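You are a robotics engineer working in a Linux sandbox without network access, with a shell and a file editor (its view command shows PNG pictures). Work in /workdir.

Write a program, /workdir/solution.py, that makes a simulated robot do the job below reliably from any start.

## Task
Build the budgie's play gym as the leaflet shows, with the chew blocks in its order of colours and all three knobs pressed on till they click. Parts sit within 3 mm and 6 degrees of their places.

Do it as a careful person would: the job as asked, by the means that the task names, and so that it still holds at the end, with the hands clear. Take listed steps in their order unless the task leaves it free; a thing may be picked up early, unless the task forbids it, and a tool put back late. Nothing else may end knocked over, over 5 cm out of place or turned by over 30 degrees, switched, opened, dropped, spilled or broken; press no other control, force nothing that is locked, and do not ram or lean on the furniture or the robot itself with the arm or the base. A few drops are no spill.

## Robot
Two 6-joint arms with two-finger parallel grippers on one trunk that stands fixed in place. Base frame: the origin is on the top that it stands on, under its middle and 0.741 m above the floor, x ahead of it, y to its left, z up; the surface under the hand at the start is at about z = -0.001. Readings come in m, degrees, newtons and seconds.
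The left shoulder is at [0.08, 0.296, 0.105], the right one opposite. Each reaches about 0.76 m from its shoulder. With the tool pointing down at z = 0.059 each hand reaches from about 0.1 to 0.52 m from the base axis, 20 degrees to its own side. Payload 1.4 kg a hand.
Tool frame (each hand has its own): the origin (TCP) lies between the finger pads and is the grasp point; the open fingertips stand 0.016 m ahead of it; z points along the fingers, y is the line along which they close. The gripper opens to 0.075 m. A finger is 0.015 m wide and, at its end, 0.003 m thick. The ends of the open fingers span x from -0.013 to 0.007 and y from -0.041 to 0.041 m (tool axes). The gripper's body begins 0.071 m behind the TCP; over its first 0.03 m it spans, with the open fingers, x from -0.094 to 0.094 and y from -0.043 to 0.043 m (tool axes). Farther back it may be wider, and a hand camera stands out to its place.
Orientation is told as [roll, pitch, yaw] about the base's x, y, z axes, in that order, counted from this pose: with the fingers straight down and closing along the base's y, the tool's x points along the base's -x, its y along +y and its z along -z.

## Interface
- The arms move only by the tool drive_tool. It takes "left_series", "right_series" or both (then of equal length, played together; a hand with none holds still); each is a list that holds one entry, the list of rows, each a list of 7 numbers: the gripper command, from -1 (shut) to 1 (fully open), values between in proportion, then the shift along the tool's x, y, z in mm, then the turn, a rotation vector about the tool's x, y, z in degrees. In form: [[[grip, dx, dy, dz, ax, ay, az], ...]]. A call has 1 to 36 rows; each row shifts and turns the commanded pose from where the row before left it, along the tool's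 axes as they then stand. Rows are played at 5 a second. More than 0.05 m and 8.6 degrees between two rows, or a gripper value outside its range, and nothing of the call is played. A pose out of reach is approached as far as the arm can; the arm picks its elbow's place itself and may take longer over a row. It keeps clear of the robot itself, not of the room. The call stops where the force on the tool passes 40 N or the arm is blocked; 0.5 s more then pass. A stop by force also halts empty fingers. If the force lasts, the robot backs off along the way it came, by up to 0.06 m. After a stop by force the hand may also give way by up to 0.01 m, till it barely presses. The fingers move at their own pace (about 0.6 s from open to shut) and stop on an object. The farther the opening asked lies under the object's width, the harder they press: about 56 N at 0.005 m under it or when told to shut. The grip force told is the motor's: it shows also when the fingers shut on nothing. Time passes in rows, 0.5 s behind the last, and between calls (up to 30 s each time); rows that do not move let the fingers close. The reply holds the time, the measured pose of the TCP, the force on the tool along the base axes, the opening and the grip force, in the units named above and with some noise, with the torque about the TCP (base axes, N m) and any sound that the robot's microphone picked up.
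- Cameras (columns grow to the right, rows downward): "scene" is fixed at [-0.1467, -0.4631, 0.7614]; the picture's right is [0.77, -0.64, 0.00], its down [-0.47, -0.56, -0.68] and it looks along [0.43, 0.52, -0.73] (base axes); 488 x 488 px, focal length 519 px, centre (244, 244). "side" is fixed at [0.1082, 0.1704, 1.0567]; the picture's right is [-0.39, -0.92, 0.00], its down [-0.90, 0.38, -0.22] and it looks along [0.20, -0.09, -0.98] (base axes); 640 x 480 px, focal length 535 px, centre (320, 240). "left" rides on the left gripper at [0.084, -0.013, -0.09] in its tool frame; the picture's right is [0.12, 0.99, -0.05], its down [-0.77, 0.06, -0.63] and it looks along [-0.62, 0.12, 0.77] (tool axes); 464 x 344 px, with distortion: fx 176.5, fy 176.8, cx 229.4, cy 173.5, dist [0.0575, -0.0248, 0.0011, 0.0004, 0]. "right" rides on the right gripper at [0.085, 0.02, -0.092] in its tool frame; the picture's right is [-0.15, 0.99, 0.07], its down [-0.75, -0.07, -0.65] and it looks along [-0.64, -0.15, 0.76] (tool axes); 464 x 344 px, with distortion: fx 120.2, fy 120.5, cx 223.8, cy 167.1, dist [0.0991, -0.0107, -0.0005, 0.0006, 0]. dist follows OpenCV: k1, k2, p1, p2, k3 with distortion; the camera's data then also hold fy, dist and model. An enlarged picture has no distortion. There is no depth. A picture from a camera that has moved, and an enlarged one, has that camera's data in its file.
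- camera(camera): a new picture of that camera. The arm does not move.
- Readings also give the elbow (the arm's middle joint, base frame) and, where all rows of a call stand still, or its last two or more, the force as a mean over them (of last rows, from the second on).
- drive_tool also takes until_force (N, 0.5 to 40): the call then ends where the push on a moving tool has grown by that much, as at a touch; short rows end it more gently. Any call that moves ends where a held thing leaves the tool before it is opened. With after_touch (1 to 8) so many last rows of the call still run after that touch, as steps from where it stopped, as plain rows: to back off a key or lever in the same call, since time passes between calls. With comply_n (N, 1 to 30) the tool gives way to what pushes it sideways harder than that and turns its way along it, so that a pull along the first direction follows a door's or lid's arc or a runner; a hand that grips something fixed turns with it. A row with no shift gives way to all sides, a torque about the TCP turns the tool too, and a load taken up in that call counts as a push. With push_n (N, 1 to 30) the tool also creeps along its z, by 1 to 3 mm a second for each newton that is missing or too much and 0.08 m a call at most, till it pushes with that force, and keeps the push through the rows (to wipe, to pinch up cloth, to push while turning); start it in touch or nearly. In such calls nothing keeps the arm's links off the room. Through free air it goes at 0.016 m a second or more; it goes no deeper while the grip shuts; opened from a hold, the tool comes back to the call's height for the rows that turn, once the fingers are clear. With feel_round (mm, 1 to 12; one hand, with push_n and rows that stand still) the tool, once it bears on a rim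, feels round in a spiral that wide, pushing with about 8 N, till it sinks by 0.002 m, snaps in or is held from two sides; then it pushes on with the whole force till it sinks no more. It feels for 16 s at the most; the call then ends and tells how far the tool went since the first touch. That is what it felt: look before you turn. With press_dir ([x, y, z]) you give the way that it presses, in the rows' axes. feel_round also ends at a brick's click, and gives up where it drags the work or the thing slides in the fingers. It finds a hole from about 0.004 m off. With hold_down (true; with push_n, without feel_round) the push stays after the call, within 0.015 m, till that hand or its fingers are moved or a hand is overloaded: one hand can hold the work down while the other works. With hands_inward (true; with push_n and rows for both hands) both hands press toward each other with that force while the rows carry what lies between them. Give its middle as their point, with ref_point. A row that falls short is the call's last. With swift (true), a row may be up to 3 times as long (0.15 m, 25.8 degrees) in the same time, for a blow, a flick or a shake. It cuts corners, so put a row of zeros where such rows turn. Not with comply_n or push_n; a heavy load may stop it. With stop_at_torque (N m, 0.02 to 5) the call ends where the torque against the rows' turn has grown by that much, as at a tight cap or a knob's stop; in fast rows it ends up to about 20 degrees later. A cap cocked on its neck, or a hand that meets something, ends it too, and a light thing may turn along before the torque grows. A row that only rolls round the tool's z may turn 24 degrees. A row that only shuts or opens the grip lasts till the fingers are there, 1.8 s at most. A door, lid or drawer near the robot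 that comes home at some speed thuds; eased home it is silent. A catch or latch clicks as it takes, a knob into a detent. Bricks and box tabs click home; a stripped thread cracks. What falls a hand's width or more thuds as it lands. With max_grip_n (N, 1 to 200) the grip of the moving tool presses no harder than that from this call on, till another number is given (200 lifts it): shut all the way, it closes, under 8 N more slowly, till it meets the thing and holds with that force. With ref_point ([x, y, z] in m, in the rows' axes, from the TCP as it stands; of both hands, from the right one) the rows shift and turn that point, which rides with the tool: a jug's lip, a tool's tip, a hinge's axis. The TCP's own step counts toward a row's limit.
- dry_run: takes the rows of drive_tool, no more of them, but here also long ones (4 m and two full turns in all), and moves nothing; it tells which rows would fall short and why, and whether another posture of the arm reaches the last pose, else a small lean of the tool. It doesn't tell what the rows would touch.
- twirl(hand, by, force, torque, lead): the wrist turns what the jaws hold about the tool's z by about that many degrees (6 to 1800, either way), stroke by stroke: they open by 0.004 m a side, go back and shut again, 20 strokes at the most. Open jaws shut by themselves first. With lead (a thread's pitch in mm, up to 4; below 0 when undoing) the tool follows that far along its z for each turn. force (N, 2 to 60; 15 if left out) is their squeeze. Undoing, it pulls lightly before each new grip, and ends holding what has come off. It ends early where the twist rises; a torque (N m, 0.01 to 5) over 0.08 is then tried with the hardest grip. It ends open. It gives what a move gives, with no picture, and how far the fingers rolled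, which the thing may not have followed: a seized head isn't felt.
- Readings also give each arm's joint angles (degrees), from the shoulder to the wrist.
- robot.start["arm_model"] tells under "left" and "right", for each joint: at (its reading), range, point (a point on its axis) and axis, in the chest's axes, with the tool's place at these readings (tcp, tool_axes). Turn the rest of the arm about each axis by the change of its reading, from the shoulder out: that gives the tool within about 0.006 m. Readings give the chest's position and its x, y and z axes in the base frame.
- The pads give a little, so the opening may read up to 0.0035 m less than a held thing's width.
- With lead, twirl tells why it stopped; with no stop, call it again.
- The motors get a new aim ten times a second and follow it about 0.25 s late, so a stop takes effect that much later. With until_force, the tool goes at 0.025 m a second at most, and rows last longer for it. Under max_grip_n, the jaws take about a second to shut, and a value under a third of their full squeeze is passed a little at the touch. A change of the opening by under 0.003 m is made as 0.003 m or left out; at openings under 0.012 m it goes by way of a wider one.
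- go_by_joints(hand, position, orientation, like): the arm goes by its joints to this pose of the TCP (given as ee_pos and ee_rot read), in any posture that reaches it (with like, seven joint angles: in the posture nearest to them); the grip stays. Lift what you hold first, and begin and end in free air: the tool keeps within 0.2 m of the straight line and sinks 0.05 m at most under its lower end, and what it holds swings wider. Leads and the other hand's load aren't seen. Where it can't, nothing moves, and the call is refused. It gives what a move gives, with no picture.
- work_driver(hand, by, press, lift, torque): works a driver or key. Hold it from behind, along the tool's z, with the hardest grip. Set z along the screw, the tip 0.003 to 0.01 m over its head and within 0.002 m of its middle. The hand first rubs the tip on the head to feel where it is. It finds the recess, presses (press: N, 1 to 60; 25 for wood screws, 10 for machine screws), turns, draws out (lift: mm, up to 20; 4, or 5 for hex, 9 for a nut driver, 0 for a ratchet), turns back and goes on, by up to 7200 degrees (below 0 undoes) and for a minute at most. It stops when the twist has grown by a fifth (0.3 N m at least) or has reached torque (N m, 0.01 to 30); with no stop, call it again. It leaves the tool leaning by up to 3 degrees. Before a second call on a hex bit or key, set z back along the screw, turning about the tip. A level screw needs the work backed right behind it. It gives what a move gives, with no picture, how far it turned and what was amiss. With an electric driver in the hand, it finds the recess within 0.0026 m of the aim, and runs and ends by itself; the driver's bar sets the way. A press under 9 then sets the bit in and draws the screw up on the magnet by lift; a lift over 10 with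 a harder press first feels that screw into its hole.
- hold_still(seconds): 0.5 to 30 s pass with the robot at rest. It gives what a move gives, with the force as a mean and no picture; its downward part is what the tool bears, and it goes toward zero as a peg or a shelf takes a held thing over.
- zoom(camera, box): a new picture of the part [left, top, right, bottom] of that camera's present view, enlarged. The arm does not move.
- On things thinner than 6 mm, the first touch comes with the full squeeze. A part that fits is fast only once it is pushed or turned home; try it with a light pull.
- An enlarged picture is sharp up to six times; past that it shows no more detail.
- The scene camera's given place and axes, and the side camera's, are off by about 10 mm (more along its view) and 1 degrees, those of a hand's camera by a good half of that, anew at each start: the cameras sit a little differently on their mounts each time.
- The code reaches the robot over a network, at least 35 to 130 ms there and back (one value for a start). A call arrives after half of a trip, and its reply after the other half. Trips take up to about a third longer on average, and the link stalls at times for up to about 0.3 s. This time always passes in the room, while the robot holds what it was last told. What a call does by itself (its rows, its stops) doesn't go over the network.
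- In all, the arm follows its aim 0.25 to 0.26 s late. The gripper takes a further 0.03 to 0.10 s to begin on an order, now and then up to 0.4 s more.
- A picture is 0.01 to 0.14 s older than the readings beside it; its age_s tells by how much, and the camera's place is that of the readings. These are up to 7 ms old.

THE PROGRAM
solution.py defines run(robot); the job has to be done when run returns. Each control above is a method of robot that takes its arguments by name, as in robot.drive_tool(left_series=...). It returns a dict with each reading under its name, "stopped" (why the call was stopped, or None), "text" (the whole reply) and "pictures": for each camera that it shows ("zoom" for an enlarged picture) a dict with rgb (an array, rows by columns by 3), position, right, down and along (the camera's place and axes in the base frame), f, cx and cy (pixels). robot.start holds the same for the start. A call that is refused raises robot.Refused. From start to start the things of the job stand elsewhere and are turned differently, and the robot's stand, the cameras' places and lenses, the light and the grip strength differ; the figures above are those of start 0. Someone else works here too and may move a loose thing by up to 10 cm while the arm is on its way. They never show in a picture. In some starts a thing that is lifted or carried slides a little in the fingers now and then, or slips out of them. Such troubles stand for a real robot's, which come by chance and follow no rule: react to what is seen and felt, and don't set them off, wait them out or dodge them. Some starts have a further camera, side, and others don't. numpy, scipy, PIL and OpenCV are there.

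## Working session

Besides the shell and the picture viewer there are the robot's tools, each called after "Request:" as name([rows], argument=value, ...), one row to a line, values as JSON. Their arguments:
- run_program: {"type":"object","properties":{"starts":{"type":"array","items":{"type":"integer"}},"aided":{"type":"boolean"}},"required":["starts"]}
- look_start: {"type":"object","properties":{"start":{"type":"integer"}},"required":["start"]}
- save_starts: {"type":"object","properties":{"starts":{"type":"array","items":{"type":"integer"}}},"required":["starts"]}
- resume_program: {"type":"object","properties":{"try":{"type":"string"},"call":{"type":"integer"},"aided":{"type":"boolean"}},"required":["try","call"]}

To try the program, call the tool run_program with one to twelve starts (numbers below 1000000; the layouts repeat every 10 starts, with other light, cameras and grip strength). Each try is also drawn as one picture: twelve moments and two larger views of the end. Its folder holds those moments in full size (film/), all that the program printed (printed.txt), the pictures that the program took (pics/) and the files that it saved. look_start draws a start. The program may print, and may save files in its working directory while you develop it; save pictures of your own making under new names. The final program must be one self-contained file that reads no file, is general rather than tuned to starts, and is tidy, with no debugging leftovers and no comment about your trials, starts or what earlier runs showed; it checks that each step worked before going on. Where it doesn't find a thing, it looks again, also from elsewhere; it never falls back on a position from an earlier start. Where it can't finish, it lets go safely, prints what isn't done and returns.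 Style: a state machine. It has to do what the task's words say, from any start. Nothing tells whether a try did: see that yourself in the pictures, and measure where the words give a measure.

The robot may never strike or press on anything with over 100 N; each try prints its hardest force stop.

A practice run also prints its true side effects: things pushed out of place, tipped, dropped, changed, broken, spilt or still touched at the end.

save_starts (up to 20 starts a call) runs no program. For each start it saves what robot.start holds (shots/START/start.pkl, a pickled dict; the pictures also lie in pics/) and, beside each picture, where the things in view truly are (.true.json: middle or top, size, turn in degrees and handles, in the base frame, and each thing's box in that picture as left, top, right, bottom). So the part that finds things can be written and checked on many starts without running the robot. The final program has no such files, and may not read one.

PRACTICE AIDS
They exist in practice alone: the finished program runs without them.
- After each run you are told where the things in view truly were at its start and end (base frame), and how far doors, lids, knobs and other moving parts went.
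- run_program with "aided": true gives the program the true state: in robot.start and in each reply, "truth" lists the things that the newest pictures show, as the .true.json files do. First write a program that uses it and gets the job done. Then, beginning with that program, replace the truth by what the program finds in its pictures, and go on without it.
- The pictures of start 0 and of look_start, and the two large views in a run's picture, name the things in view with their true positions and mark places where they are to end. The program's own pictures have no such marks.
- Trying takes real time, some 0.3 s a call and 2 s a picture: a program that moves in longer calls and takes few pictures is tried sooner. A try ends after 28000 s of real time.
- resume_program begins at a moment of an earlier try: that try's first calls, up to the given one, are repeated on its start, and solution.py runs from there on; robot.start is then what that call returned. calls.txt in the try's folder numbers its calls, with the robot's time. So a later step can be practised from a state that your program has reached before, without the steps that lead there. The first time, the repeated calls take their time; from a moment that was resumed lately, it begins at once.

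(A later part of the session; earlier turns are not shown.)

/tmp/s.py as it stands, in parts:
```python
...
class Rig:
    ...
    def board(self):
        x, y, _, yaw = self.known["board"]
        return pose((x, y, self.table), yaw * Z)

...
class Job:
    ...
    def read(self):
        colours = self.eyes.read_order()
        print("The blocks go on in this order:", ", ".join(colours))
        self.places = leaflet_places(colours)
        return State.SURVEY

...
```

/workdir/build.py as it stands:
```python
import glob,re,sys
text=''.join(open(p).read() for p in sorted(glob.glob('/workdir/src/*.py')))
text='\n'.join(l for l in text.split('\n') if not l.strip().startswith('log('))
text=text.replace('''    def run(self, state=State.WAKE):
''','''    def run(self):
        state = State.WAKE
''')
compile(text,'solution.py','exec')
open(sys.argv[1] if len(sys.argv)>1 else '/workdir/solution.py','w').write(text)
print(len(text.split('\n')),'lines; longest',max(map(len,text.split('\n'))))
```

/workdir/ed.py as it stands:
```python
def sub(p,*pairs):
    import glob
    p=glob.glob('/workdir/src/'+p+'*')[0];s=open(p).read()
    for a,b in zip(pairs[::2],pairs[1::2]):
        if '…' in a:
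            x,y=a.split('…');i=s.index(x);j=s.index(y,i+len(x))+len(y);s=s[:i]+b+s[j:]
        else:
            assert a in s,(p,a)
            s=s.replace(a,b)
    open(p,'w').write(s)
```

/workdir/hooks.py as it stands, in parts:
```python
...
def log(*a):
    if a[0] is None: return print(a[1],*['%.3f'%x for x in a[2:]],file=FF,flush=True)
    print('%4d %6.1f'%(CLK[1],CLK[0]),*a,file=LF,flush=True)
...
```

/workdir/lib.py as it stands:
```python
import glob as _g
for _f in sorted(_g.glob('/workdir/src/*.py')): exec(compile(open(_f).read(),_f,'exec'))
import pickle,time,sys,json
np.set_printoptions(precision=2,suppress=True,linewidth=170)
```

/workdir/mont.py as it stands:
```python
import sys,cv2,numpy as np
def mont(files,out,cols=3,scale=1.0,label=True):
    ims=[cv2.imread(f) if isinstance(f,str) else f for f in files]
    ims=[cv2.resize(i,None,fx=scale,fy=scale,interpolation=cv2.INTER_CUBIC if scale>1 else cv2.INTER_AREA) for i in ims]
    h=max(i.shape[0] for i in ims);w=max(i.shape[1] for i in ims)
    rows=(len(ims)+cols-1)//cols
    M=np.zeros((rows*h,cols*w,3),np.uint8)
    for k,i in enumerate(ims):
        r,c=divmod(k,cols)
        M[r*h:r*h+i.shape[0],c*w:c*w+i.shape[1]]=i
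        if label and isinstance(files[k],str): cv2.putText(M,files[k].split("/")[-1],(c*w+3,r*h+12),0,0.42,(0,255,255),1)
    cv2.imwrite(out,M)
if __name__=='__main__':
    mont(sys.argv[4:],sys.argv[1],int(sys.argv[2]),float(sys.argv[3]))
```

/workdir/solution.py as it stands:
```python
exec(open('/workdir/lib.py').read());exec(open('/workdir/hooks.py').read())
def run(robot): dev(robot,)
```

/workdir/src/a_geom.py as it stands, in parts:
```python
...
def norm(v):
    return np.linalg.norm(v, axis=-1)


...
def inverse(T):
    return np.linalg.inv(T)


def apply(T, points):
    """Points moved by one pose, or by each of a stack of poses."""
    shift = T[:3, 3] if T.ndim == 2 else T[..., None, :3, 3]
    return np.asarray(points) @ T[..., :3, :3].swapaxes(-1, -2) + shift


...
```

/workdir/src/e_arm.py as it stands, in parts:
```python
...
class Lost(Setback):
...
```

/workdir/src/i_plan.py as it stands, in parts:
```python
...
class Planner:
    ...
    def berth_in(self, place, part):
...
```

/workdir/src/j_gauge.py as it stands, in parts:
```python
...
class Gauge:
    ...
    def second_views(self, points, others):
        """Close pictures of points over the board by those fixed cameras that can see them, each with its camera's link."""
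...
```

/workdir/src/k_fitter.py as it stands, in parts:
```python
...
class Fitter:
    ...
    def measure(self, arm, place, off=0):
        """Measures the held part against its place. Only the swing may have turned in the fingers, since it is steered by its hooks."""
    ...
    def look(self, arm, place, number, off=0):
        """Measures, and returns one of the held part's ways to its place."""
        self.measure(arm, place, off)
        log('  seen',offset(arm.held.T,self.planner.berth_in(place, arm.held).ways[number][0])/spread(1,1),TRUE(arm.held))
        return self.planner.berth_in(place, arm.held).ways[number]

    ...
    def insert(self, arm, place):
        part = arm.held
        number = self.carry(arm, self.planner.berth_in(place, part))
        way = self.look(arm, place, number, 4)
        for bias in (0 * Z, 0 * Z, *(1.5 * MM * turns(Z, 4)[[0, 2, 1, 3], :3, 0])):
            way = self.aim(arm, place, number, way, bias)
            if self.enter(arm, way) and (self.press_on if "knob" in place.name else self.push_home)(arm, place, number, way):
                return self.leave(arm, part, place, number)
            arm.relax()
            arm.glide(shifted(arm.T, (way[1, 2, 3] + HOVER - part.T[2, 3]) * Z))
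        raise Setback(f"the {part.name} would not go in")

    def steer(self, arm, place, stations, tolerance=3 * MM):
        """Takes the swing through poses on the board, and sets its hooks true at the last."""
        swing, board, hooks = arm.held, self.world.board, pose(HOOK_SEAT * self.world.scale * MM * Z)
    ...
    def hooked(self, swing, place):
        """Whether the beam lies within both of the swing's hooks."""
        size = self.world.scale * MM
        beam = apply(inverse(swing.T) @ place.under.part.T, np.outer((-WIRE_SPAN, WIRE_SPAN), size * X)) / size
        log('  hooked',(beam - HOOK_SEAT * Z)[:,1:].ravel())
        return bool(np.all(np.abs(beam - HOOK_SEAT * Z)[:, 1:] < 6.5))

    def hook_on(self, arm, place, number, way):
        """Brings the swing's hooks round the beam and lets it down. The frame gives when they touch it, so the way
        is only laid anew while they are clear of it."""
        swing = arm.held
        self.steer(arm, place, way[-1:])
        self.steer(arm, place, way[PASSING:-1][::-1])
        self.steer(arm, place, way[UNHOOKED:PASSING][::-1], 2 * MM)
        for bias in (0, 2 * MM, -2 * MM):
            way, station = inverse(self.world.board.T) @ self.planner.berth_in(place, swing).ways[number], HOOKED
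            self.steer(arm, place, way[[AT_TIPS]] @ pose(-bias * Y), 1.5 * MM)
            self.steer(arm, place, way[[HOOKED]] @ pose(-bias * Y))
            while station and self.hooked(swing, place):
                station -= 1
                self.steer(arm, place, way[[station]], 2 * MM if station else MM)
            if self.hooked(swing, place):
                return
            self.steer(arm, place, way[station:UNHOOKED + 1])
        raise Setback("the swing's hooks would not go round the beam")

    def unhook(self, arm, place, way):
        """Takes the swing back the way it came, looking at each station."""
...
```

```bash
cd /workdir && cat > e5.py <<'E'
from ed import sub
sub('k','''        way = self.look(arm, place, number, 4)
        way = inverse(self.world.board.T) @ way
        try:
            self.hook_on(arm, place, number, way)
        except Setback as trouble:
            log('  trouble',trouble)
            if not self.hooked(swing, place):
                if arm.held:
                    self.unhook(arm, place, way)
                raise trouble if arm.held else Lost(swing)
''','''        self.measure(arm, place, 4)
        way = self.way_on_board(place, swing, number)
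        try:
            self.hook_on(arm, place, number, way)
        except Setback:
            log('  trouble',sys.exception())
            if not self.hooked(swing, place):
                self.unhook(arm, swing, place, way)
                raise
''','''    def unhook(self, arm, place, way):…self.steer(arm, place, station[None])
''','''    def unhook(self, arm, swing, place, way):
        """Takes the swing back the way it came, looking at each station."""
        nearest = norm(apply(self.world.board.T @ way, swing.shape.box) - swing.box).mean(1).argmin()
        for station in way[nearest:]:
            with suppress(Setback):
                if arm.held:
                    self.steer(arm, place, station[None])
        if not arm.held:
            raise Lost(swing)
''','''            way, station = inverse(self.world.board.T) @ self.planner.berth_in(place, swing).ways[number], HOOKED
''','''            way, station = self.way_on_board(place, swing, number), HOOKED
''','''    def hook_on(self''','''    def way_on_board(self, place, swing, number):
        return inverse(self.world.board.T) @ self.planner.berth_in(place, swing).ways[number]

    def hook_on(self''')
E
python3 e5.py; grep -n "def box" -A3 src/*.py; python3 build.py && python3 - <<'E'
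import ast,re,collections,builtins,symtable
s=open('/workdir/solution.py').read();t=ast.parse(s)
words=collections.Counter(re.findall(r'[A-Za-z_]\w*',s))
for n in ast.walk(t):
    if isinstance(n,(ast.FunctionDef,ast.ClassDef)) and words[n.name]<2 and not n.name.startswith('__') and words[n.name.upper()]<1: print('unused',n.name)
    if isinstance(n,ast.FunctionDef):
        st={x.id for x in ast.walk(n) if isinstance(x,ast.Name) and isinstance(x.ctx,ast.Store)}|{a.arg for a in n.args.args}
        ld={x.id for x in ast.walk(n) if isinstance(x,ast.Name) and isinstance(x.ctx,ast.Load)}
        if st-ld-{'_','self'}: print('unused local',n.name,st-ld-{'_','self'})
g={};exec(s,g)
def walk(tb):
    for sy in tb.get_symbols():
        if sy.is_global() and sy.is_referenced() and sy.get_name() not in g and not hasattr(builtins,sy.get_name()): print('undefined',tb.get_name(),sy.get_name())
    for c in tb.get_children(): walk(c)
walk(symtable.symtable(s,'s','exec'))
for k in g:
    if words[k]<2 and not k.startswith('__'): print('unused global',k)
E
grep -n "#" solution.py | grep -v "# -----" | cut -c1-170
```

```text
src/b_shapes.py:22:def box_piece(xs, ys, zs, rounding=0.0):
src/b_shapes.py-23-    sharp = corners(xs, ys, zs)
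src/b_shapes.py-24-    return hull_piece(sharp + np.sign(sharp.mean(0) - sharp) * rounding)[0], [sharp]
src/b_shapes.py-25-
--
src/c_vision.py:31:    def box(self):
src/c_vision.py-32-        return apply(self.T, self.shape.box)
src/c_vision.py-33-
src/c_vision.py-34-
2603 lines; longest 152
unused local second_views {'others'}
undefined top side
undefined top length
undefined top colour
undefined top x
undefined top z
undefined top hand
undefined top bearing
undefined top reach
223:# A piece is (edges, clouds). An edge holds its two ends and the normals of the faces beside it and
224:# serves to find the outline in a picture; the convex hulls of the clouds fill the piece's volume.
468:COLOURS = {  # hue from, to; saturation from, to
596:    shown: float  # the share of the whole outline that nothing else hides
878:DRAG_BY_LOAD = np.array([0.13, 0.13, 0.13, 0.3, 0.7, 0.7]) * DEG  # for each newton metre
1064:    T: np.ndarray  # the tool's pose on the part
1161:# How loosely a part sits where it belongs.
1334:FOUND = 0.62  # the share of its outline that a thing must show
1335:STEEP = 0.48  # the sine of the flattest line of sight along which a part is looked for
1337:# Where each of the two steps with blocks shows its lower and its upper block on the page: in its list and in its picture.
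1616:HOOKED, AT_TIPS, UNHOOKED, PASSING = 3, 4, 5, 7  # stations on the swing's way, counted from its place outward
1868:SIGHTED = {"ladder side": 0.42, "swing": 0.46}  # a plate seen edge-on and shiny wire show less of their outlines than other parts
2376:PATIENCE = 8  # setbacks in a row before the job is given up
```

```bash
cd /workdir && cat > e6.py <<'E'
from ed import sub
sub('j','def second_views(self, points, others):','def second_views(self, points):','self.second_views(points, others)','self.second_views(points)')
E
python3 e6.py; grep -n "second_views" src/*.py | cut -c1-120; python3 build.py; python3 -m py_compile solution.py; grep -c "log(" solution.py; grep -n "log(" solution.py | cut -c1-140; rm -rf old/src_043; cp -r src old/src_043; cp solution.py old/solution_043.py
```

```text
src/j_gauge.py:74:    def second_views(self, points):
src/j_gauge.py:92:        second = dict(self.second_views(points) if base is world.board else ())
2603 lines; longest 152
2
572:            contrast = 0.5 * np.log(self.tone + 0.04)
1427:        sizes = np.log(areas * (apply(inverse(view.T), places)[:, 2] / view.f) ** 2 * (unit(places - eye) @ view.T[:3, 2]) / thing.kind
```

Request:
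run_program(starts=[200,201,202,203,204,205,206,207,208,209])

```text
start 200: the program ran to its end; ended at 1056 s after 976 calls; force stops 0; side effects: none; picture: runs/043_start200/film.png
truly, at the start (base frame, m): play gym board middle [0.304, 0.16, 0.015], turned -174.0 degrees; swing post middle [0.485, 0.461, 0.103], turned -79.0 degrees; swing post middle [0.47, 0.34, 0.103], turned 99.0 degrees; top beam middle [0.214, 0.35, 0.006], turned 170.0 degrees; yellow swing middle [0.394, -0.272, 0.009], turned -78.0 degrees; ladder side middle [0.422, 0.407, 0.054], turned 83.0 degrees; ladder side middle [0.371, 0.413, 0.054], turned 83.0 degrees; ladder rung middle [0.162, 0.004, 0.006], turned -96.0 degrees; ladder rung middle [0.256, -0.044, 0.006], turned -99.0 degrees; ladder rung middle [0.204, -0.138, 0.006], turned -90.0 degrees; chew post middle [0.477, 0.4, 0.065], turned -113.0 degrees; orange chew block middle [0.447, -0.07, 0.009], turned -83.0 degrees; blue chew block middle [0.345, -0.116, 0.009], turned -23.0 degrees; green chew block middle [0.183, -0.315, 0.009], turned 71.0 degrees; pink chew block middle [0.502, -0.142, 0.009], turned -118.0 degrees; treat cup middle [0.398, -0.167, 0.017], turned -155.0 degrees
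truly, at the end (base frame, m): play gym board middle [0.304, 0.16, 0.015], turned -174.0 degrees; swing post middle [0.285, 0.098, 0.107], turned -141.0 degrees; swing post middle [0.427, 0.114, 0.107], turned 66.0 degrees; top beam middle [0.356, 0.107, 0.189], turned -174.0 degrees; yellow swing middle [0.356, 0.105, 0.147], turned -174.0 degrees; ladder side middle [0.352, 0.231, 0.061], turned -174.0 degrees; ladder side middle [0.359, 0.17, 0.061], turned -174.0 degrees; ladder rung middle [0.319, 0.196, 0.097], turned -173.0 degrees; ladder rung middle [0.392, 0.205, 0.048], turned -173.0 degrees; ladder rung middle [0.355, 0.199, 0.072], turned -173.0 degrees; chew post middle [0.208, 0.103, 0.069], turned -159.0 degrees; orange chew block middle [0.207, 0.104, 0.053], turned 6.0 degrees; blue chew block middle [0.208, 0.103, 0.072], turned 6.0 degrees; green chew block middle [0.208, 0.104, 0.09], turned -83.0 degrees; pink chew block middle [0.208, 0.103, 0.109], turned -83.0 degrees; treat cup middle [0.206, 0.193, 0.035], turned -107.0 degrees
The blocks go on in this order: orange, blue, green, pink
The play gym is built.

start 201: the program ran to its end; ended at 1021 s after 975 calls; force stops 0; side effects: none; picture: runs/043_start201/film.png
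truly, at the start (base frame, m): play gym board middle [0.39, -0.235, 0.013], turned -69.0 degrees; swing post middle [0.438, 0.143, 0.095], turned 66.0 degrees; swing post middle [0.468, 0.034, 0.095], turned -122.0 degrees; top beam middle [0.144, -0.107, 0.004], turned -23.0 degrees; yellow swing middle [0.548, -0.481, 0.008], turned -52.0 degrees; ladder side middle [0.403, 0.075, 0.05], turned 105.0 degrees; ladder side middle [0.358, 0.062, 0.05], turned 105.0 degrees; ladder rung middle [0.252, -0.38, 0.005], turned -85.0 degrees; ladder rung middle [0.341, -0.453, 0.005], turned -58.0 degrees; ladder rung middle [0.414, -0.547, 0.005], turned -37.0 degrees; chew post middle [0.453, 0.088, 0.059], turned 86.0 degrees; orange chew block middle [0.546, -0.305, 0.007], turned -128.0 degrees; blue chew block middle [0.208, -0.582, 0.007], turned -78.0 degrees; green chew block middle [0.535, -0.372, 0.007], turned -72.0 degrees; pink chew block middle [0.189, -0.334, 0.007], turned 160.0 degrees; treat cup middle [0.406, -0.709, 0.015], turned -165.0 degrees
truly, at the end (base frame, m): play gym board middle [0.389, -0.236, 0.013], turned -69.0 degrees; swing post middle [0.449, -0.238, 0.098], turned -16.0 degrees; swing post middle [0.401, -0.115, 0.098], turned -145.0 degrees; top beam middle [0.424, -0.177, 0.173], turned -69.0 degrees; yellow swing middle [0.425, -0.176, 0.135], turned -69.0 degrees; ladder side middle [0.315, -0.21, 0.055], turned -69.0 degrees; ladder side middle [0.367, -0.189, 0.055], turned -69.0 degrees; ladder rung middle [0.328, -0.169, 0.043], turned -69.0 degrees; ladder rung middle [0.341, -0.2, 0.066], turned -69.0 degrees; ladder rung middle [0.354, -0.231, 0.088], turned -69.0 degrees; chew post middle [0.463, -0.308, 0.063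], turned 126.0 degrees; orange chew block middle [0.463, -0.307, 0.049], turned -160.0 degrees; blue chew block middle [0.463, -0.308, 0.065], turned 20.0 degrees; green chew block middle [0.462, -0.307, 0.082], turned -70.0 degrees; pink chew block middle [0.462, -0.308, 0.099], turned -160.0 degrees; treat cup middle [0.383, -0.33, 0.032], turned -149.0 degrees
The blocks go on in this order: orange, blue, green, pink
PICK: the cup is not where it was
The play gym is built.

start 202: the program ran to its end; ended at 991 s after 925 calls; force stops 0; side effects: none; picture: runs/043_start202/film.png
truly, at the start (base frame, m): play gym board middle [0.247, 0.053, 0.013], turned -121.0 degrees; swing post middle [0.487, 0.243, 0.096], turned 108.0 degrees; swing post middle [0.501, 0.298, 0.096], turned 71.0 degrees; top beam middle [0.236, 0.301, 0.005], turned 133.0 degrees; yellow swing middle [0.403, -0.354, 0.008], turned -99.0 degrees; ladder side middle [0.451, 0.311, 0.05], turned 76.0 degrees; ladder side middle [0.405, 0.323, 0.05], turned 76.0 degrees; ladder rung middle [0.188, -0.157, 0.006], turned -80.0 degrees; ladder rung middle [0.304, -0.188, 0.006], turned -97.0 degrees; ladder rung middle [0.251, -0.254, 0.006], turned -78.0 degrees; chew post middle [0.516, 0.353, 0.06], turned 151.0 degrees; blue chew block middle [0.447, -0.146, 0.008], turned -107.0 degrees; orange chew block middle [0.43, -0.061, 0.008], turned 71.0 degrees; green chew block middle [0.346, -0.106, 0.008], turned 110.0 degrees; pink chew block middle [0.05, -0.109, 0.008], turned -100.0 degrees; treat cup middle [0.318, -0.311, 0.015], turned -110.0 degrees
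truly, at the end (base frame, m): play gym board middle [0.247, 0.053, 0.013], turned -121.0 degrees; swing post middle [0.351, 0.117, 0.099], turned 91.0 degrees; swing post middle [0.282, 0.004, 0.099], turned 24.0 degrees; top beam middle [0.317, 0.061, 0.175], turned -121.0 degrees; yellow swing middle [0.316, 0.06, 0.136], turned -121.0 degrees; ladder side middle [0.223, 0.129, 0.056], turned -122.0 degrees; ladder side middle [0.271, 0.099, 0.056], turned -122.0 degrees; ladder rung middle [0.264, 0.143, 0.044], turned -122.0 degrees; ladder rung middle [0.247, 0.115, 0.067], turned -122.0 degrees; ladder rung middle [0.23, 0.084, 0.089], turned 58.0 degrees; chew post middle [0.234, -0.05, 0.064], turned 110.0 degrees; blue chew block middle [0.234, -0.05, 0.049], turned -118.0 degrees; orange chew block middle [0.235, -0.05, 0.066], turned 62.0 degrees; green chew block middle [0.234, -0.05, 0.083], turned 149.0 degrees; pink chew block middle [0.234, -0.05, 0.1], turned 149.0 degrees; treat cup middle [0.167, 0.0, 0.032], turned -40.0 degrees
The blocks go on in this order: blue, orange, green, pink
PICK: the rung is not where it was
The play gym is built.

start 203: the program ran to its end; ended at 1080 s after 953 calls; force stops 0; side effects: none; picture: runs/043_start203/film.png
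truly, at the start (base frame, m): play gym board middle [0.349, 0.093, 0.007], turned -106.0 degrees; swing post middle [0.55, 0.273, 0.099], turned -58.0 degrees; swing post middle [0.567, 0.334, 0.099], turned 131.0 degrees; top beam middle [0.329, 0.441, -0.003], turned 154.0 degrees; yellow swing middle [0.379, -0.319, 0.001], turned -123.0 degrees; ladder side middle [0.511, 0.35, 0.048], turned 75.0 degrees; ladder side middle [0.46, 0.364, 0.048], turned 75.0 degrees; ladder rung middle [0.161, 0.037, -0.002], turned -90.0 degrees; ladder rung middle [0.293, -0.122, -0.002], turned -106.0 degrees; ladder rung middle [0.287, -0.186, -0.002], turned -93.0 degrees; chew post middle [0.584, 0.396, 0.059], turned 7.0 degrees; blue chew block middle [0.181, 0.112, 0.0], turned 104.0 degrees; orange chew block middle [0.24, -0.318, 0.0], turned 58.0 degrees; green chew block middle [0.299, -0.253, 0.0], turned -96.0 degrees; pink chew block middle [0.49, 0.062, 0.0], turned -105.0 degrees; treat cup middle [0.514, 0.152, 0.009], turned 24.0 degrees
truly, at the end (base frame, m): play gym board middle [0.349, 0.093, 0.007], turned -106.0 degrees; swing post middle [0.442, 0.192, 0.103], turned -88.0 degrees; swing post middle [0.4, 0.05, 0.103], turned 101.0 degrees; top beam middle [0.421, 0.121, 0.188], turned 74.0 degrees; yellow swing middle [0.422, 0.122, 0.144], turned -106.0 degrees; ladder side middle [0.3, 0.168, 0.054], turned -106.0 degrees; ladder side middle [0.361, 0.15, 0.054], turned -106.0 degrees; ladder rung middle [0.332, 0.158, 0.067], turned -107.0 degrees; ladder rung middle [0.342, 0.195, 0.041], turned -107.0 degrees; ladder rung middle [0.319, 0.122, 0.092], turned -107.0 degrees; chew post middle [0.365, -0.022, 0.063], turned -23.0 degrees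; blue chew block middle [0.365, -0.022, 0.047], turned 164.0 degrees; orange chew block middle [0.365, -0.022, 0.066], turned 75.0 degrees; green chew block middle [0.365, -0.022, 0.085], turned -15.0 degrees; pink chew block middle [0.365, -0.023, 0.104], turned -106.0 degrees; treat cup middle [0.278, 0.012, 0.028], turned 18.0 degrees
The blocks go on in this order: blue, orange, green, pink
Built, but not seen to sit true: block

start 204: the program ran to its end; ended at 1587 s after 1230 calls; force stops 0; side effects: none; picture: runs/043_start204/film.png
truly, at the start (base frame, m): play gym board middle [0.36, 0.182, 0.009], turned -116.0 degrees; swing post middle [0.59, 0.502, 0.096], turned 13.0 degrees; swing post middle [0.564, 0.448, 0.096], turned 25.0 degrees; top beam middle [0.519, 0.202, 0.0], turned 85.0 degrees; yellow swing middle [0.359, -0.195, 0.003], turned -76.0 degrees; ladder side middle [0.514, 0.472, 0.048], turned 64.0 degrees; ladder side middle [0.469, 0.493, 0.048], turned 64.0 degrees; ladder rung middle [0.282, -0.005, 0.0], turned -97.0 degrees; ladder rung middle [0.256, -0.042, 0.0], turned -117.0 degrees; ladder rung middle [0.24, -0.089, 0.0], turned -95.0 degrees; chew post middle [0.538, 0.394, 0.058], turned 115.0 degrees; blue chew block middle [0.443, -0.081, 0.003], turned -137.0 degrees; orange chew block middle [0.345, -0.081, 0.003], turned 157.0 degrees; green chew block middle [0.464, 0.083, 0.003], turned 153.0 degrees; pink chew block middle [0.501, -0.151, 0.003], turned 70.0 degrees; treat cup middle [0.134, 0.158, 0.011], turned -12.0 degrees
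truly, at the end (base frame, m): play gym board middle [0.388, 0.242, 0.009], turned -115.0 degrees; swing post middle [0.59, 0.502, 0.096], turned 13.0 degrees; swing post middle [0.564, 0.448, 0.096], turned 25.0 degrees; top beam middle [0.519, 0.202, 0.0], turned 85.0 degrees; yellow swing middle [0.359, -0.195, 0.003], turned -76.0 degrees; ladder side middle [0.353, 0.319, 0.054], turned -115.0 degrees; ladder side middle [0.407, 0.294, 0.054], turned -115.0 degrees; ladder rung middle [0.379, 0.307, 0.065], turned -115.0 degrees; ladder rung middle [0.396, 0.339, 0.041], turned -115.0 degrees; ladder rung middle [0.364, 0.274, 0.089], turned -115.0 degrees; chew post middle [0.386, 0.132, 0.062], turned 27.0 degrees; blue chew block middle [0.443, -0.081, 0.003], turned -137.0 degrees; orange chew block middle [0.345, -0.081, 0.003], turned 157.0 degrees; green chew block middle [0.464, 0.083, 0.003], turned 153.0 degrees; pink chew block middle [0.501, -0.151, 0.003], turned 70.0 degrees; treat cup middle [0.134, 0.158, 0.011], turned -12.0 degrees
The blocks go on in this order: blue, orange, green, pink
FIT: the board is not where it was
FIT: the ladder side did not stay in its place
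FIT: the ladder side did not stay in its place
FIT: the rung did not stay in its place
FIT: the rung did not stay in its place
SURVEY: no rung is to be found
SURVEY: no rung is to be found
FIT: the chew post did not stay in its place
SURVEY: no chew post is to be found
SURVEY: no chew post is to be found
SURVEY: no chew post is to be found
SURVEY: no chew post is to be found
SURVEY: no chew post is to be found
Not done: chew post, cup, block, block, block, block, purple knob, swing post, swing post, beam, red knob, red knob, swing

start 205: the program ran to its end; ended at 1615 s after 1200 calls; force stops 0; side effects: none; picture: runs/043_start205/film.png
truly, at the start (base frame, m): play gym board middle [0.502, 0.076, 0.005], turned 77.0 degrees; swing post middle [0.869, -0.247, 0.092], turned -179.0 degrees; swing post middle [0.749, -0.234, 0.092], turned -163.0 degrees; top beam middle [0.807, 0.094, -0.004], turned 67.0 degrees; yellow swing middle [0.167, -0.129, 0.0], turned 171.0 degrees; ladder side middle [0.815, -0.186, 0.044], turned -7.0 degrees; ladder side middle [0.821, -0.136, 0.044], turned -7.0 degrees; ladder rung middle [0.357, 0.071, -0.003], turned 149.0 degrees; ladder rung middle [0.309, 0.098, -0.003], turned 180.0 degrees; ladder rung middle [0.211, 0.01, -0.003], turned 161.0 degrees; chew post middle [0.809, -0.24, 0.054], turned -101.0 degrees; orange chew block middle [0.358, -0.189, -0.001], turned 168.0 degrees; blue chew block middle [0.152, 0.08, -0.001], turned 108.0 degrees; green chew block middle [0.231, 0.11, -0.001], turned 11.0 degrees; pink chew block middle [0.424, -0.189, -0.001], turned 103.0 degrees; treat cup middle [0.24, -0.175, 0.007], turned -154.0 degrees
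truly, at the end (base frame, m): play gym board middle [0.502, 0.076, 0.005], turned 77.0 degrees; swing post middle [0.869, -0.247, 0.092], turned -179.0 degrees; swing post middle [0.749, -0.234, 0.092], turned -163.0 degrees; top beam middle [0.807, 0.094, -0.004], turned 67.0 degrees; yellow swing middle [0.167, -0.129, 0.0], turned 171.0 degrees; ladder side middle [0.815, -0.186, 0.044], turned -7.0 degrees; ladder side middle [0.821, -0.136, 0.044], turned -7.0 degrees; ladder rung middle [0.357, 0.071, -0.003], turned 149.0 degrees; ladder rung middle [0.309, 0.098, -0.003], turned 180.0 degrees; ladder rung middle [0.211, 0.01, -0.003], turned 161.0 degrees; chew post middle [0.809, -0.24, 0.054], turned -101.0 degrees; orange chew block middle [0.358, -0.189, -0.001], turned 168.0 degrees; blue chew block middle [0.152, 0.08, -0.001], turned 108.0 degrees; green chew block middle [0.231, 0.11, -0.001], turned 11.0 degrees; pink chew block middle [0.424, -0.189, -0.001], turned 103.0 degrees; treat cup middle [0.24, -0.175, 0.007], turned -154.0 degrees
CALIBRATE: not found: rack, leaflet
CALIBRATE: not found: rack, leaflet
CALIBRATE: not found: rack, leaflet
CALIBRATE: not found: rack, leaflet
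CALIBRATE: not found: rack, leaflet
CALIBRATE: not found: rack, leaflet
CALIBRATE: not found: rack, leaflet
CALIBRATE: not found: rack, leaflet
CALIBRATE: not found: rack, leaflet
Not done: ladder side, ladder side, rung, rung, rung, chew post, cup, block, block, block, block, purple knob, swing post, swing post, beam, red knob, red knob, swing

start 206: the program ran to its end; ended at 1269 s after 1083 calls; force stops 0; side effects: none; picture: runs/043_start206/film.png
truly, at the start (base frame, m): play gym board middle [0.334, -0.186, 0.009], turned -96.0 degrees; swing post middle [0.447, 0.118, 0.099], turned 134.0 degrees; swing post middle [0.435, -0.005, 0.099], turned -57.0 degrees; top beam middle [0.1, -0.066, 0.0], turned 111.0 degrees; yellow swing middle [0.462, -0.593, 0.004], turned -132.0 degrees; ladder side middle [0.385, 0.062, 0.049], turned 84.0 degrees; ladder side middle [0.334, 0.067, 0.049], turned 84.0 degrees; ladder rung middle [0.257, -0.405, 0.001], turned -88.0 degrees; ladder rung middle [0.34, -0.456, 0.001], turned -84.0 degrees; ladder rung middle [0.355, -0.489, 0.001], turned -77.0 degrees; chew post middle [0.441, 0.057, 0.06], turned 123.0 degrees; orange chew block middle [0.647, -0.497, 0.003], turned -158.0 degrees; blue chew block middle [0.463, -0.139, 0.003], turned 100.0 degrees; green chew block middle [0.182, -0.217, 0.003], turned 171.0 degrees; pink chew block middle [0.434, -0.428, 0.003], turned -130.0 degrees; treat cup middle [0.246, -0.522, 0.011], turned 18.0 degrees
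truly, at the end (base frame, m): play gym board middle [0.334, -0.186, 0.009], turned -96.0 degrees; swing post middle [0.391, -0.217, 0.103], turned 134.0 degrees; swing post middle [0.406, -0.075, 0.103], turned -71.0 degrees; top beam middle [0.398, -0.146, 0.185], turned 84.0 degrees; yellow swing middle [0.399, -0.146, 0.143], turned -96.0 degrees; ladder side middle [0.275, -0.123, 0.056], turned -96.0 degrees; ladder side middle [0.336, -0.129, 0.056], turned -96.0 degrees; ladder rung middle [0.302, -0.163, 0.092], turned -96.0 degrees; ladder rung middle [0.306, -0.126, 0.067], turned -96.0 degrees; ladder rung middle [0.31, -0.089, 0.043], turned -97.0 degrees; chew post middle [0.369, -0.293, 0.064], turned 122.0 degrees; orange chew block middle [0.369, -0.292, 0.048], turned -97.0 degrees; blue chew block middle [0.369, -0.293, 0.067], turned -6.0 degrees; green chew block middle [0.369, -0.293, 0.085], turned 83.0 degrees; pink chew block middle [0.368, -0.292, 0.104], turned -96.0 degrees; treat cup middle [0.28, -0.275, 0.03], turned 45.0 degrees
The blocks go on in this order: orange, blue, green, pink
The play gym is built.

start 207: the program ran to its end; ended at 1074 s after 1030 calls; force stops 0; side effects: none; picture: runs/043_start207/film.png
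truly, at the start (base frame, m): play gym board middle [0.344, 0.089, 0.013], turned -103.0 degrees; swing post middle [0.519, 0.313, 0.099], turned -146.0 degrees; swing post middle [0.493, 0.26, 0.099], turned 130.0 degrees; top beam middle [0.203, 0.303, 0.004], turned -84.0 degrees; yellow swing middle [0.388, -0.318, 0.008], turned -64.0 degrees; ladder side middle [0.47, 0.337, 0.052], turned 64.0 degrees; ladder side middle [0.426, 0.359, 0.052], turned 64.0 degrees; ladder rung middle [0.309, -0.102, 0.005], turned -126.0 degrees; ladder rung middle [0.25, -0.14, 0.005], turned -92.0 degrees; ladder rung middle [0.264, -0.192, 0.005], turned -99.0 degrees; chew post middle [0.545, 0.367, 0.062], turned 59.0 degrees; orange chew block middle [0.395, -0.175, 0.007], turned -122.0 degrees; blue chew block middle [0.023, -0.086, 0.007], turned 116.0 degrees; green chew block middle [0.25, -0.244, 0.007], turned 44.0 degrees; pink chew block middle [0.166, 0.01, 0.007], turned 124.0 degrees; treat cup middle [0.146, -0.148, 0.015], turned 8.0 degrees
truly, at the end (base frame, m): play gym board middle [0.344, 0.089, 0.013], turned -103.0 degrees; swing post middle [0.395, 0.053, 0.103], turned 164.0 degrees; swing post middle [0.425, 0.188, 0.103], turned 128.0 degrees; top beam middle [0.41, 0.12, 0.183], turned 77.0 degrees; yellow swing middle [0.411, 0.119, 0.142], turned -103.0 degrees; ladder side middle [0.294, 0.157, 0.058], turned -103.0 degrees; ladder side middle [0.352, 0.143, 0.058], turned -103.0 degrees; ladder rung middle [0.331, 0.184, 0.045], turned -103.0 degrees; ladder rung middle [0.324, 0.15, 0.069], turned -103.0 degrees; ladder rung middle [0.315, 0.116, 0.093], turned -103.0 degrees; chew post middle [0.366, -0.017, 0.066], turned 43.0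 degrees; orange chew block middle [0.366, -0.017, 0.051], turned -101.0 degrees; blue chew block middle [0.366, -0.017, 0.069], turned -101.0 degrees; green chew block middle [0.366, -0.017, 0.087], turned 78.0 degrees; pink chew block middle [0.366, -0.018, 0.104], turned 168.0 degrees; treat cup middle [0.283, 0.01, 0.033], turned 28.0 degrees
The blocks go on in this order: orange, blue, green, pink
The play gym is built.

start 208: the program ran to its end; ended at 1041 s after 1024 calls; force stops 0; side effects: none; picture: runs/043_start208/film.png
truly, at the start (base frame, m): play gym board middle [0.376, 0.131, 0.014], turned -109.0 degrees; swing post middle [0.477, 0.358, 0.098], turned -45.0 degrees; swing post middle [0.453, 0.305, 0.098], turned 82.0 degrees; top beam middle [0.202, 0.283, 0.005], turned -129.0 degrees; yellow swing middle [0.43, -0.293, 0.009], turned -119.0 degrees; ladder side middle [0.429, 0.38, 0.052], turned 65.0 degrees; ladder side middle [0.385, 0.4, 0.052], turned 65.0 degrees; ladder rung middle [0.21, -0.039, 0.006], turned -87.0 degrees; ladder rung middle [0.302, -0.099, 0.006], turned -99.0 degrees; ladder rung middle [0.201, -0.177, 0.006], turned -124.0 degrees; chew post middle [0.502, 0.411, 0.062], turned -128.0 degrees; orange chew block middle [0.544, -0.131, 0.008], turned 16.0 degrees; blue chew block middle [0.189, 0.178, 0.008], turned 110.0 degrees; green chew block middle [0.295, -0.202, 0.008], turned -179.0 degrees; pink chew block middle [0.303, -0.3, 0.008], turned -96.0 degrees; treat cup middle [0.091, 0.045, 0.016], turned 130.0 degrees
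truly, at the end (base frame, m): play gym board middle [0.376, 0.131, 0.014], turned -109.0 degrees; swing post middle [0.421, 0.089, 0.102], turned -85.0 degrees; swing post middle [0.465, 0.218, 0.102], turned 73.0 degrees; top beam middle [0.443, 0.154, 0.18], turned 71.0 degrees; yellow swing middle [0.444, 0.153, 0.14], turned -109.0 degrees; ladder side middle [0.335, 0.201, 0.058], turned -109.0 degrees; ladder side middle [0.389, 0.182, 0.058], turned -109.0 degrees; ladder rung middle [0.373, 0.225, 0.045], turned -109.0 degrees; ladder rung middle [0.361, 0.192, 0.069], turned -109.0 degrees; ladder rung middle [0.35, 0.159, 0.092], turned -109.0 degrees; chew post middle [0.385, 0.025, 0.065], turned -138.0 degrees; orange chew block middle [0.385, 0.025, 0.051], turned 70.0 degrees; blue chew block middle [0.385, 0.025, 0.068], turned 70.0 degrees; green chew block middle [0.386, 0.025, 0.086], turned -109.0 degrees; pink chew block middle [0.385, 0.025, 0.103], turned -19.0 degrees; treat cup middle [0.307, 0.06, 0.033], turned 122.0 degrees
The blocks go on in this order: orange, blue, green, pink
PICK: the block is not where it was
The play gym is built.

start 209: the program ran to its end; ended at 1124 s after 988 calls; force stops 0; side effects: none; picture: runs/043_start209/film.png
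truly, at the start (base frame, m): play gym board middle [0.247, -0.117, 0.01], turned -173.0 degrees; swing post middle [0.432, 0.19, 0.098], turned -8.0 degrees; swing post middle [0.462, 0.071, 0.098], turned 52.0 degrees; top beam middle [0.129, 0.114, 0.0], turned 179.0 degrees; yellow swing middle [0.464, -0.497, 0.004], turned -130.0 degrees; ladder side middle [0.392, 0.117, 0.049], turned 104.0 degrees; ladder side middle [0.343, 0.104, 0.049], turned 104.0 degrees; ladder rung middle [0.289, -0.27, 0.001], turned -91.0 degrees; ladder rung middle [0.307, -0.375, 0.001], turned -106.0 degrees; ladder rung middle [0.371, -0.437, 0.001], turned -90.0 degrees; chew post middle [0.447, 0.13, 0.06], turned -175.0 degrees; blue chew block middle [0.262, -0.47, 0.004], turned 86.0 degrees; orange chew block middle [0.242, -0.388, 0.004], turned 135.0 degrees; green chew block middle [0.154, -0.582, 0.004], turned 88.0 degrees; pink chew block middle [0.394, -0.605, 0.004], turned -110.0 degrees; treat cup middle [0.139, -0.453, 0.012], turned -79.0 degrees
truly, at the end (base frame, m): play gym board middle [0.247, -0.117, 0.01], turned -173.0 degrees; swing post middle [0.229, -0.179, 0.102], turned -58.0 degrees; swing post middle [0.371, -0.161, 0.102], turned 76.0 degrees; top beam middle [0.3, -0.169, 0.184], turned -173.0 degrees; yellow swing middle [0.299, -0.171, 0.142], turned -173.0 degrees; ladder side middle [0.295, -0.045, 0.056], turned -173.0 degrees; ladder side middle [0.303, -0.106, 0.056], turned -173.0 degrees; ladder rung middle [0.3, -0.077, 0.067], turned 7.0 degrees; ladder rung middle [0.262, -0.079, 0.092], turned 7.0 degrees; ladder rung middle [0.336, -0.071, 0.043], turned 7.0 degrees; chew post middle [0.152, -0.175, 0.064], turned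 90.0 degrees; blue chew block middle [0.152, -0.175, 0.048], turned 97.0 degrees; orange chew block middle [0.152, -0.175, 0.067], turned 97.0 degrees; green chew block middle [0.151, -0.174, 0.085], turned -82.0 degrees; pink chew block middle [0.151, -0.174, 0.103], turned 8.0 degrees; treat cup middle [0.149, -0.085, 0.03], turned -3.0 degrees
The blocks go on in this order: blue, orange, green, pink
PICK: the rung is not where it was
FIT: the board is not where it was
The play gym is built.
```

View /workdir/runs/043_start205/film.png

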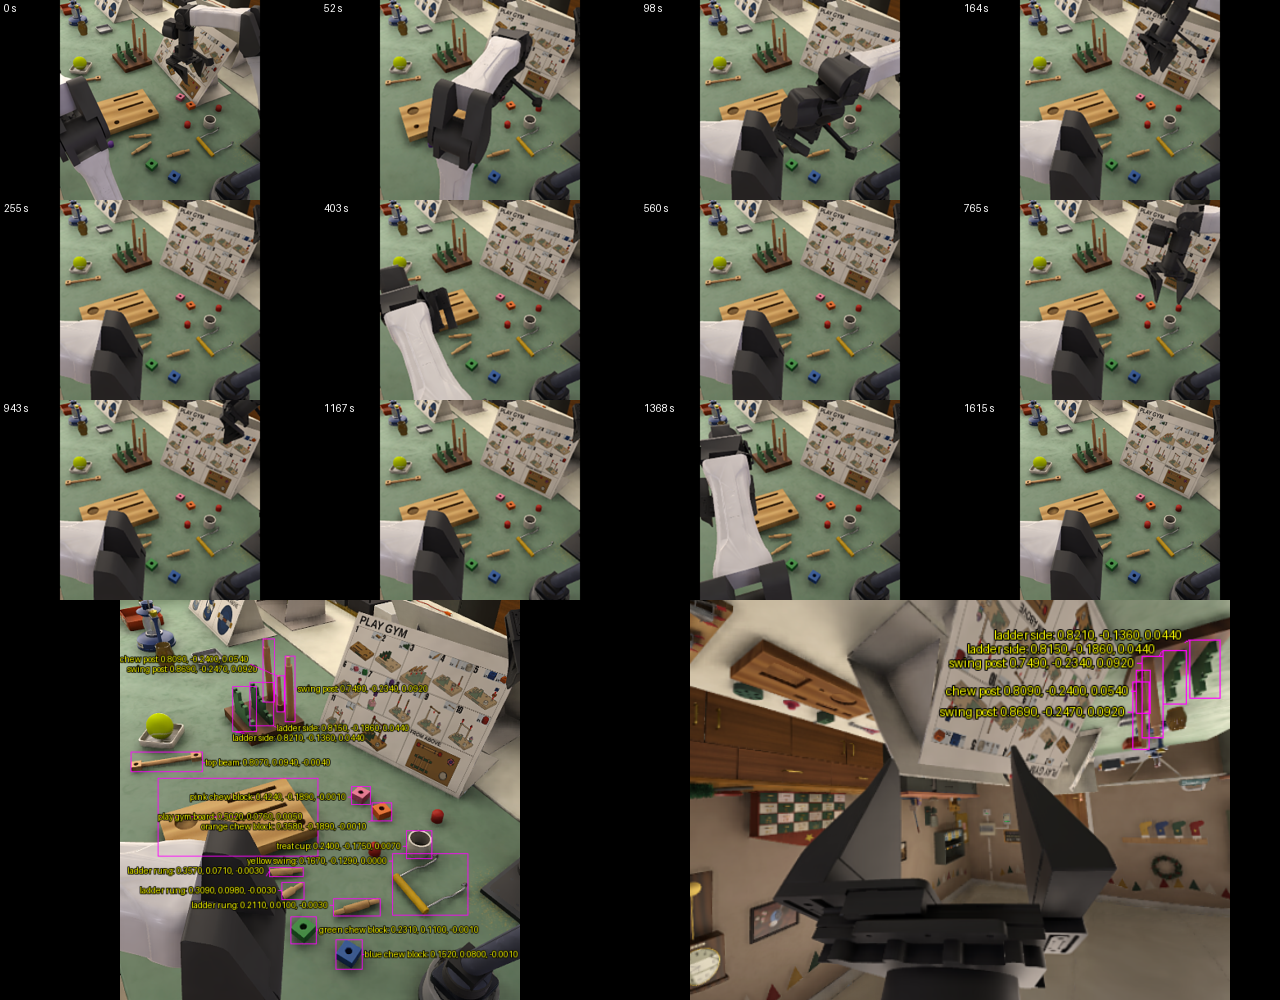

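Request:
look_start(start=205)

```text
clock: 0.0
left_ee_pos: [0.2899, 0.4376, 0.1129]
left_ee_rot: [0.1, 0.6, 1.2]
left_contact_force: [-0.4, 0.0, 0.2]
left_moment: [-0.02, 0.0, 0.05]
left_width: 0.075
left_grip_force: 0.2
left_joint angles: [-26.7, 8.1, 0.0, 98.8, 73.6, 90.3, -25.4]
left_elbow: [0.1109, 0.3261, 0.366]
right_ee_pos: [0.3988, -0.2933, 0.1206]
right_ee_rot: [0.8, 1.1, -0.4]
right_contact_force: [-0.3, -0.3, -0.4]
right_moment: [-0.01, 0.0, -0.04]
right_width: 0.075
right_grip_force: 0.0
right_joint angles: [0.6, 25.9, 0.0, 73.8, 81.3, 89.2, 1.0]
right_elbow: [0.1951, -0.2989, 0.342]
chest position: [-0.0001, 0.0, 0.1052]
chest axes: [[1.0, 0.0, 0.0], [0.0, 1.0, 0.0], [0.0, 0.0, 1.0]]
pictures: runs/044_start205/pics/000_scene.png, runs/044_start205/pics/000_right.png, runs/044_start205/pics/000_left.png, runs/044_start205/pics/000_side.png
```

```bash
cd /workdir; ls shots | tr '\n' ' '; ls runs/043_start205 runs/043_start205/pics | head -20; cat cs.sh pm.py
```

```text
0 1 10 11 12 120 121 122 123 124 125 126 127 128 129 13 130 131 132 133 134 135 136 137 138 139 14 15 16 17 18 188 189 19 2 3 4 5 6 7 8 9 runs/043_start205:
calls.txt
film
film.png
pics
printed.txt
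solution.py

runs/043_start205/pics:
000_left.json
000_left.png
000_right.json
000_right.png
000_scene.json
000_scene.png
000_side.json
000_side.png
008_zoom.json
008_zoom.png
011_zoom.json
#!/bin/bash
# cs.sh run t0 t1 : compact call list
awk -v a=$2 -v b=$3 '$2>=a&&$2<=b{k=substr($4,1,1); if(k!=p){printf " %s%s@%d",k,$1,$2} p=k} END{print ""}' runs/$1/calls.txt
import sys,glob,cv2,os
from mont import mont
r,c,s=sys.argv[1:4];d='runs/'+r
calls=[int(l.split()[0]) for l in open(d+'/calls.txt') if l.split()[-1]=='zoom']
pics=sorted(glob.glob(d+'/pics/*_zoom.png'),key=lambda p:int(os.path.basename(p).split('_')[0]))
assert len(calls)==len(pics),(len(calls),len(pics))
m=dict(zip(calls,pics));ims=[]
for i in sys.argv[4:]:
    if int(i) in m:
        im=cv2.imread(m[int(i)]);im=cv2.resize(im,None,fx=344/im.shape[0],fy=344/im.shape[0],interpolation=cv2.INTER_AREA);cv2.putText(im,i,(3,22),0,.8,(0,255,255),2);ims.append(im)
mont(ims,'v/a.png',int(c),float(s))
```

Request:
save_starts(starts=[205,215,225,235,245,255,265,275,285,295,300,301,302,303,304,306,307,308,309,305])

```text
shots/205: start.pkl, pics/000_scene.true.json, pics/000_right.true.json, pics/000_left.true.json, pics/000_side.true.json
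shots/215: start.pkl, pics/000_scene.true.json, pics/000_right.true.json, pics/000_left.true.json, pics/000_side.true.json
shots/225: start.pkl, pics/000_scene.true.json, pics/000_right.true.json, pics/000_left.true.json, pics/000_side.true.json
shots/235: start.pkl, pics/000_scene.true.json, pics/000_right.true.json, pics/000_left.true.json, pics/000_side.true.json
shots/245: start.pkl, pics/000_scene.true.json, pics/000_right.true.json, pics/000_left.true.json, pics/000_side.true.json
shots/255: start.pkl, pics/000_scene.true.json, pics/000_right.true.json, pics/000_left.true.json, pics/000_side.true.json
shots/265: start.pkl, pics/000_scene.true.json, pics/000_right.true.json, pics/000_left.true.json, pics/000_side.true.json
shots/275: start.pkl, pics/000_scene.true.json, pics/000_right.true.json, pics/000_left.true.json, pics/000_side.true.json
shots/285: start.pkl, pics/000_scene.true.json, pics/000_right.true.json, pics/000_left.true.json, pics/000_side.true.json
shots/295: start.pkl, pics/000_scene.true.json, pics/000_right.true.json, pics/000_left.true.json, pics/000_side.true.json
shots/300: start.pkl, pics/000_scene.true.json, pics/000_right.true.json, pics/000_left.true.json, pics/000_side.true.json
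shots/301: start.pkl, pics/000_scene.true.json, pics/000_right.true.json, pics/000_left.true.json, pics/000_side.true.json
shots/302: start.pkl, pics/000_scene.true.json, pics/000_right.true.json, pics/000_left.true.json, pics/000_side.true.json
shots/303: start.pkl, pics/000_scene.true.json, pics/000_right.true.json, pics/000_left.true.json, pics/000_side.true.json
shots/304: start.pkl, pics/000_scene.true.json, pics/000_right.true.json, pics/000_left.true.json, pics/000_side.true.json
shots/306: start.pkl, pics/000_scene.true.json, pics/000_right.true.json, pics/000_left.true.json, pics/000_side.true.json
shots/307: start.pkl, pics/000_scene.true.json, pics/000_right.true.json, pics/000_left.true.json, pics/000_side.true.json
shots/308: start.pkl, pics/000_scene.true.json, pics/000_right.true.json, pics/000_left.true.json, pics/000_side.true.json
shots/309: start.pkl, pics/000_scene.true.json, pics/000_right.true.json, pics/000_left.true.json, pics/000_side.true.json
shots/305: start.pkl, pics/000_scene.true.json, pics/000_right.true.json, pics/000_left.true.json, pics/000_side.true.json
```

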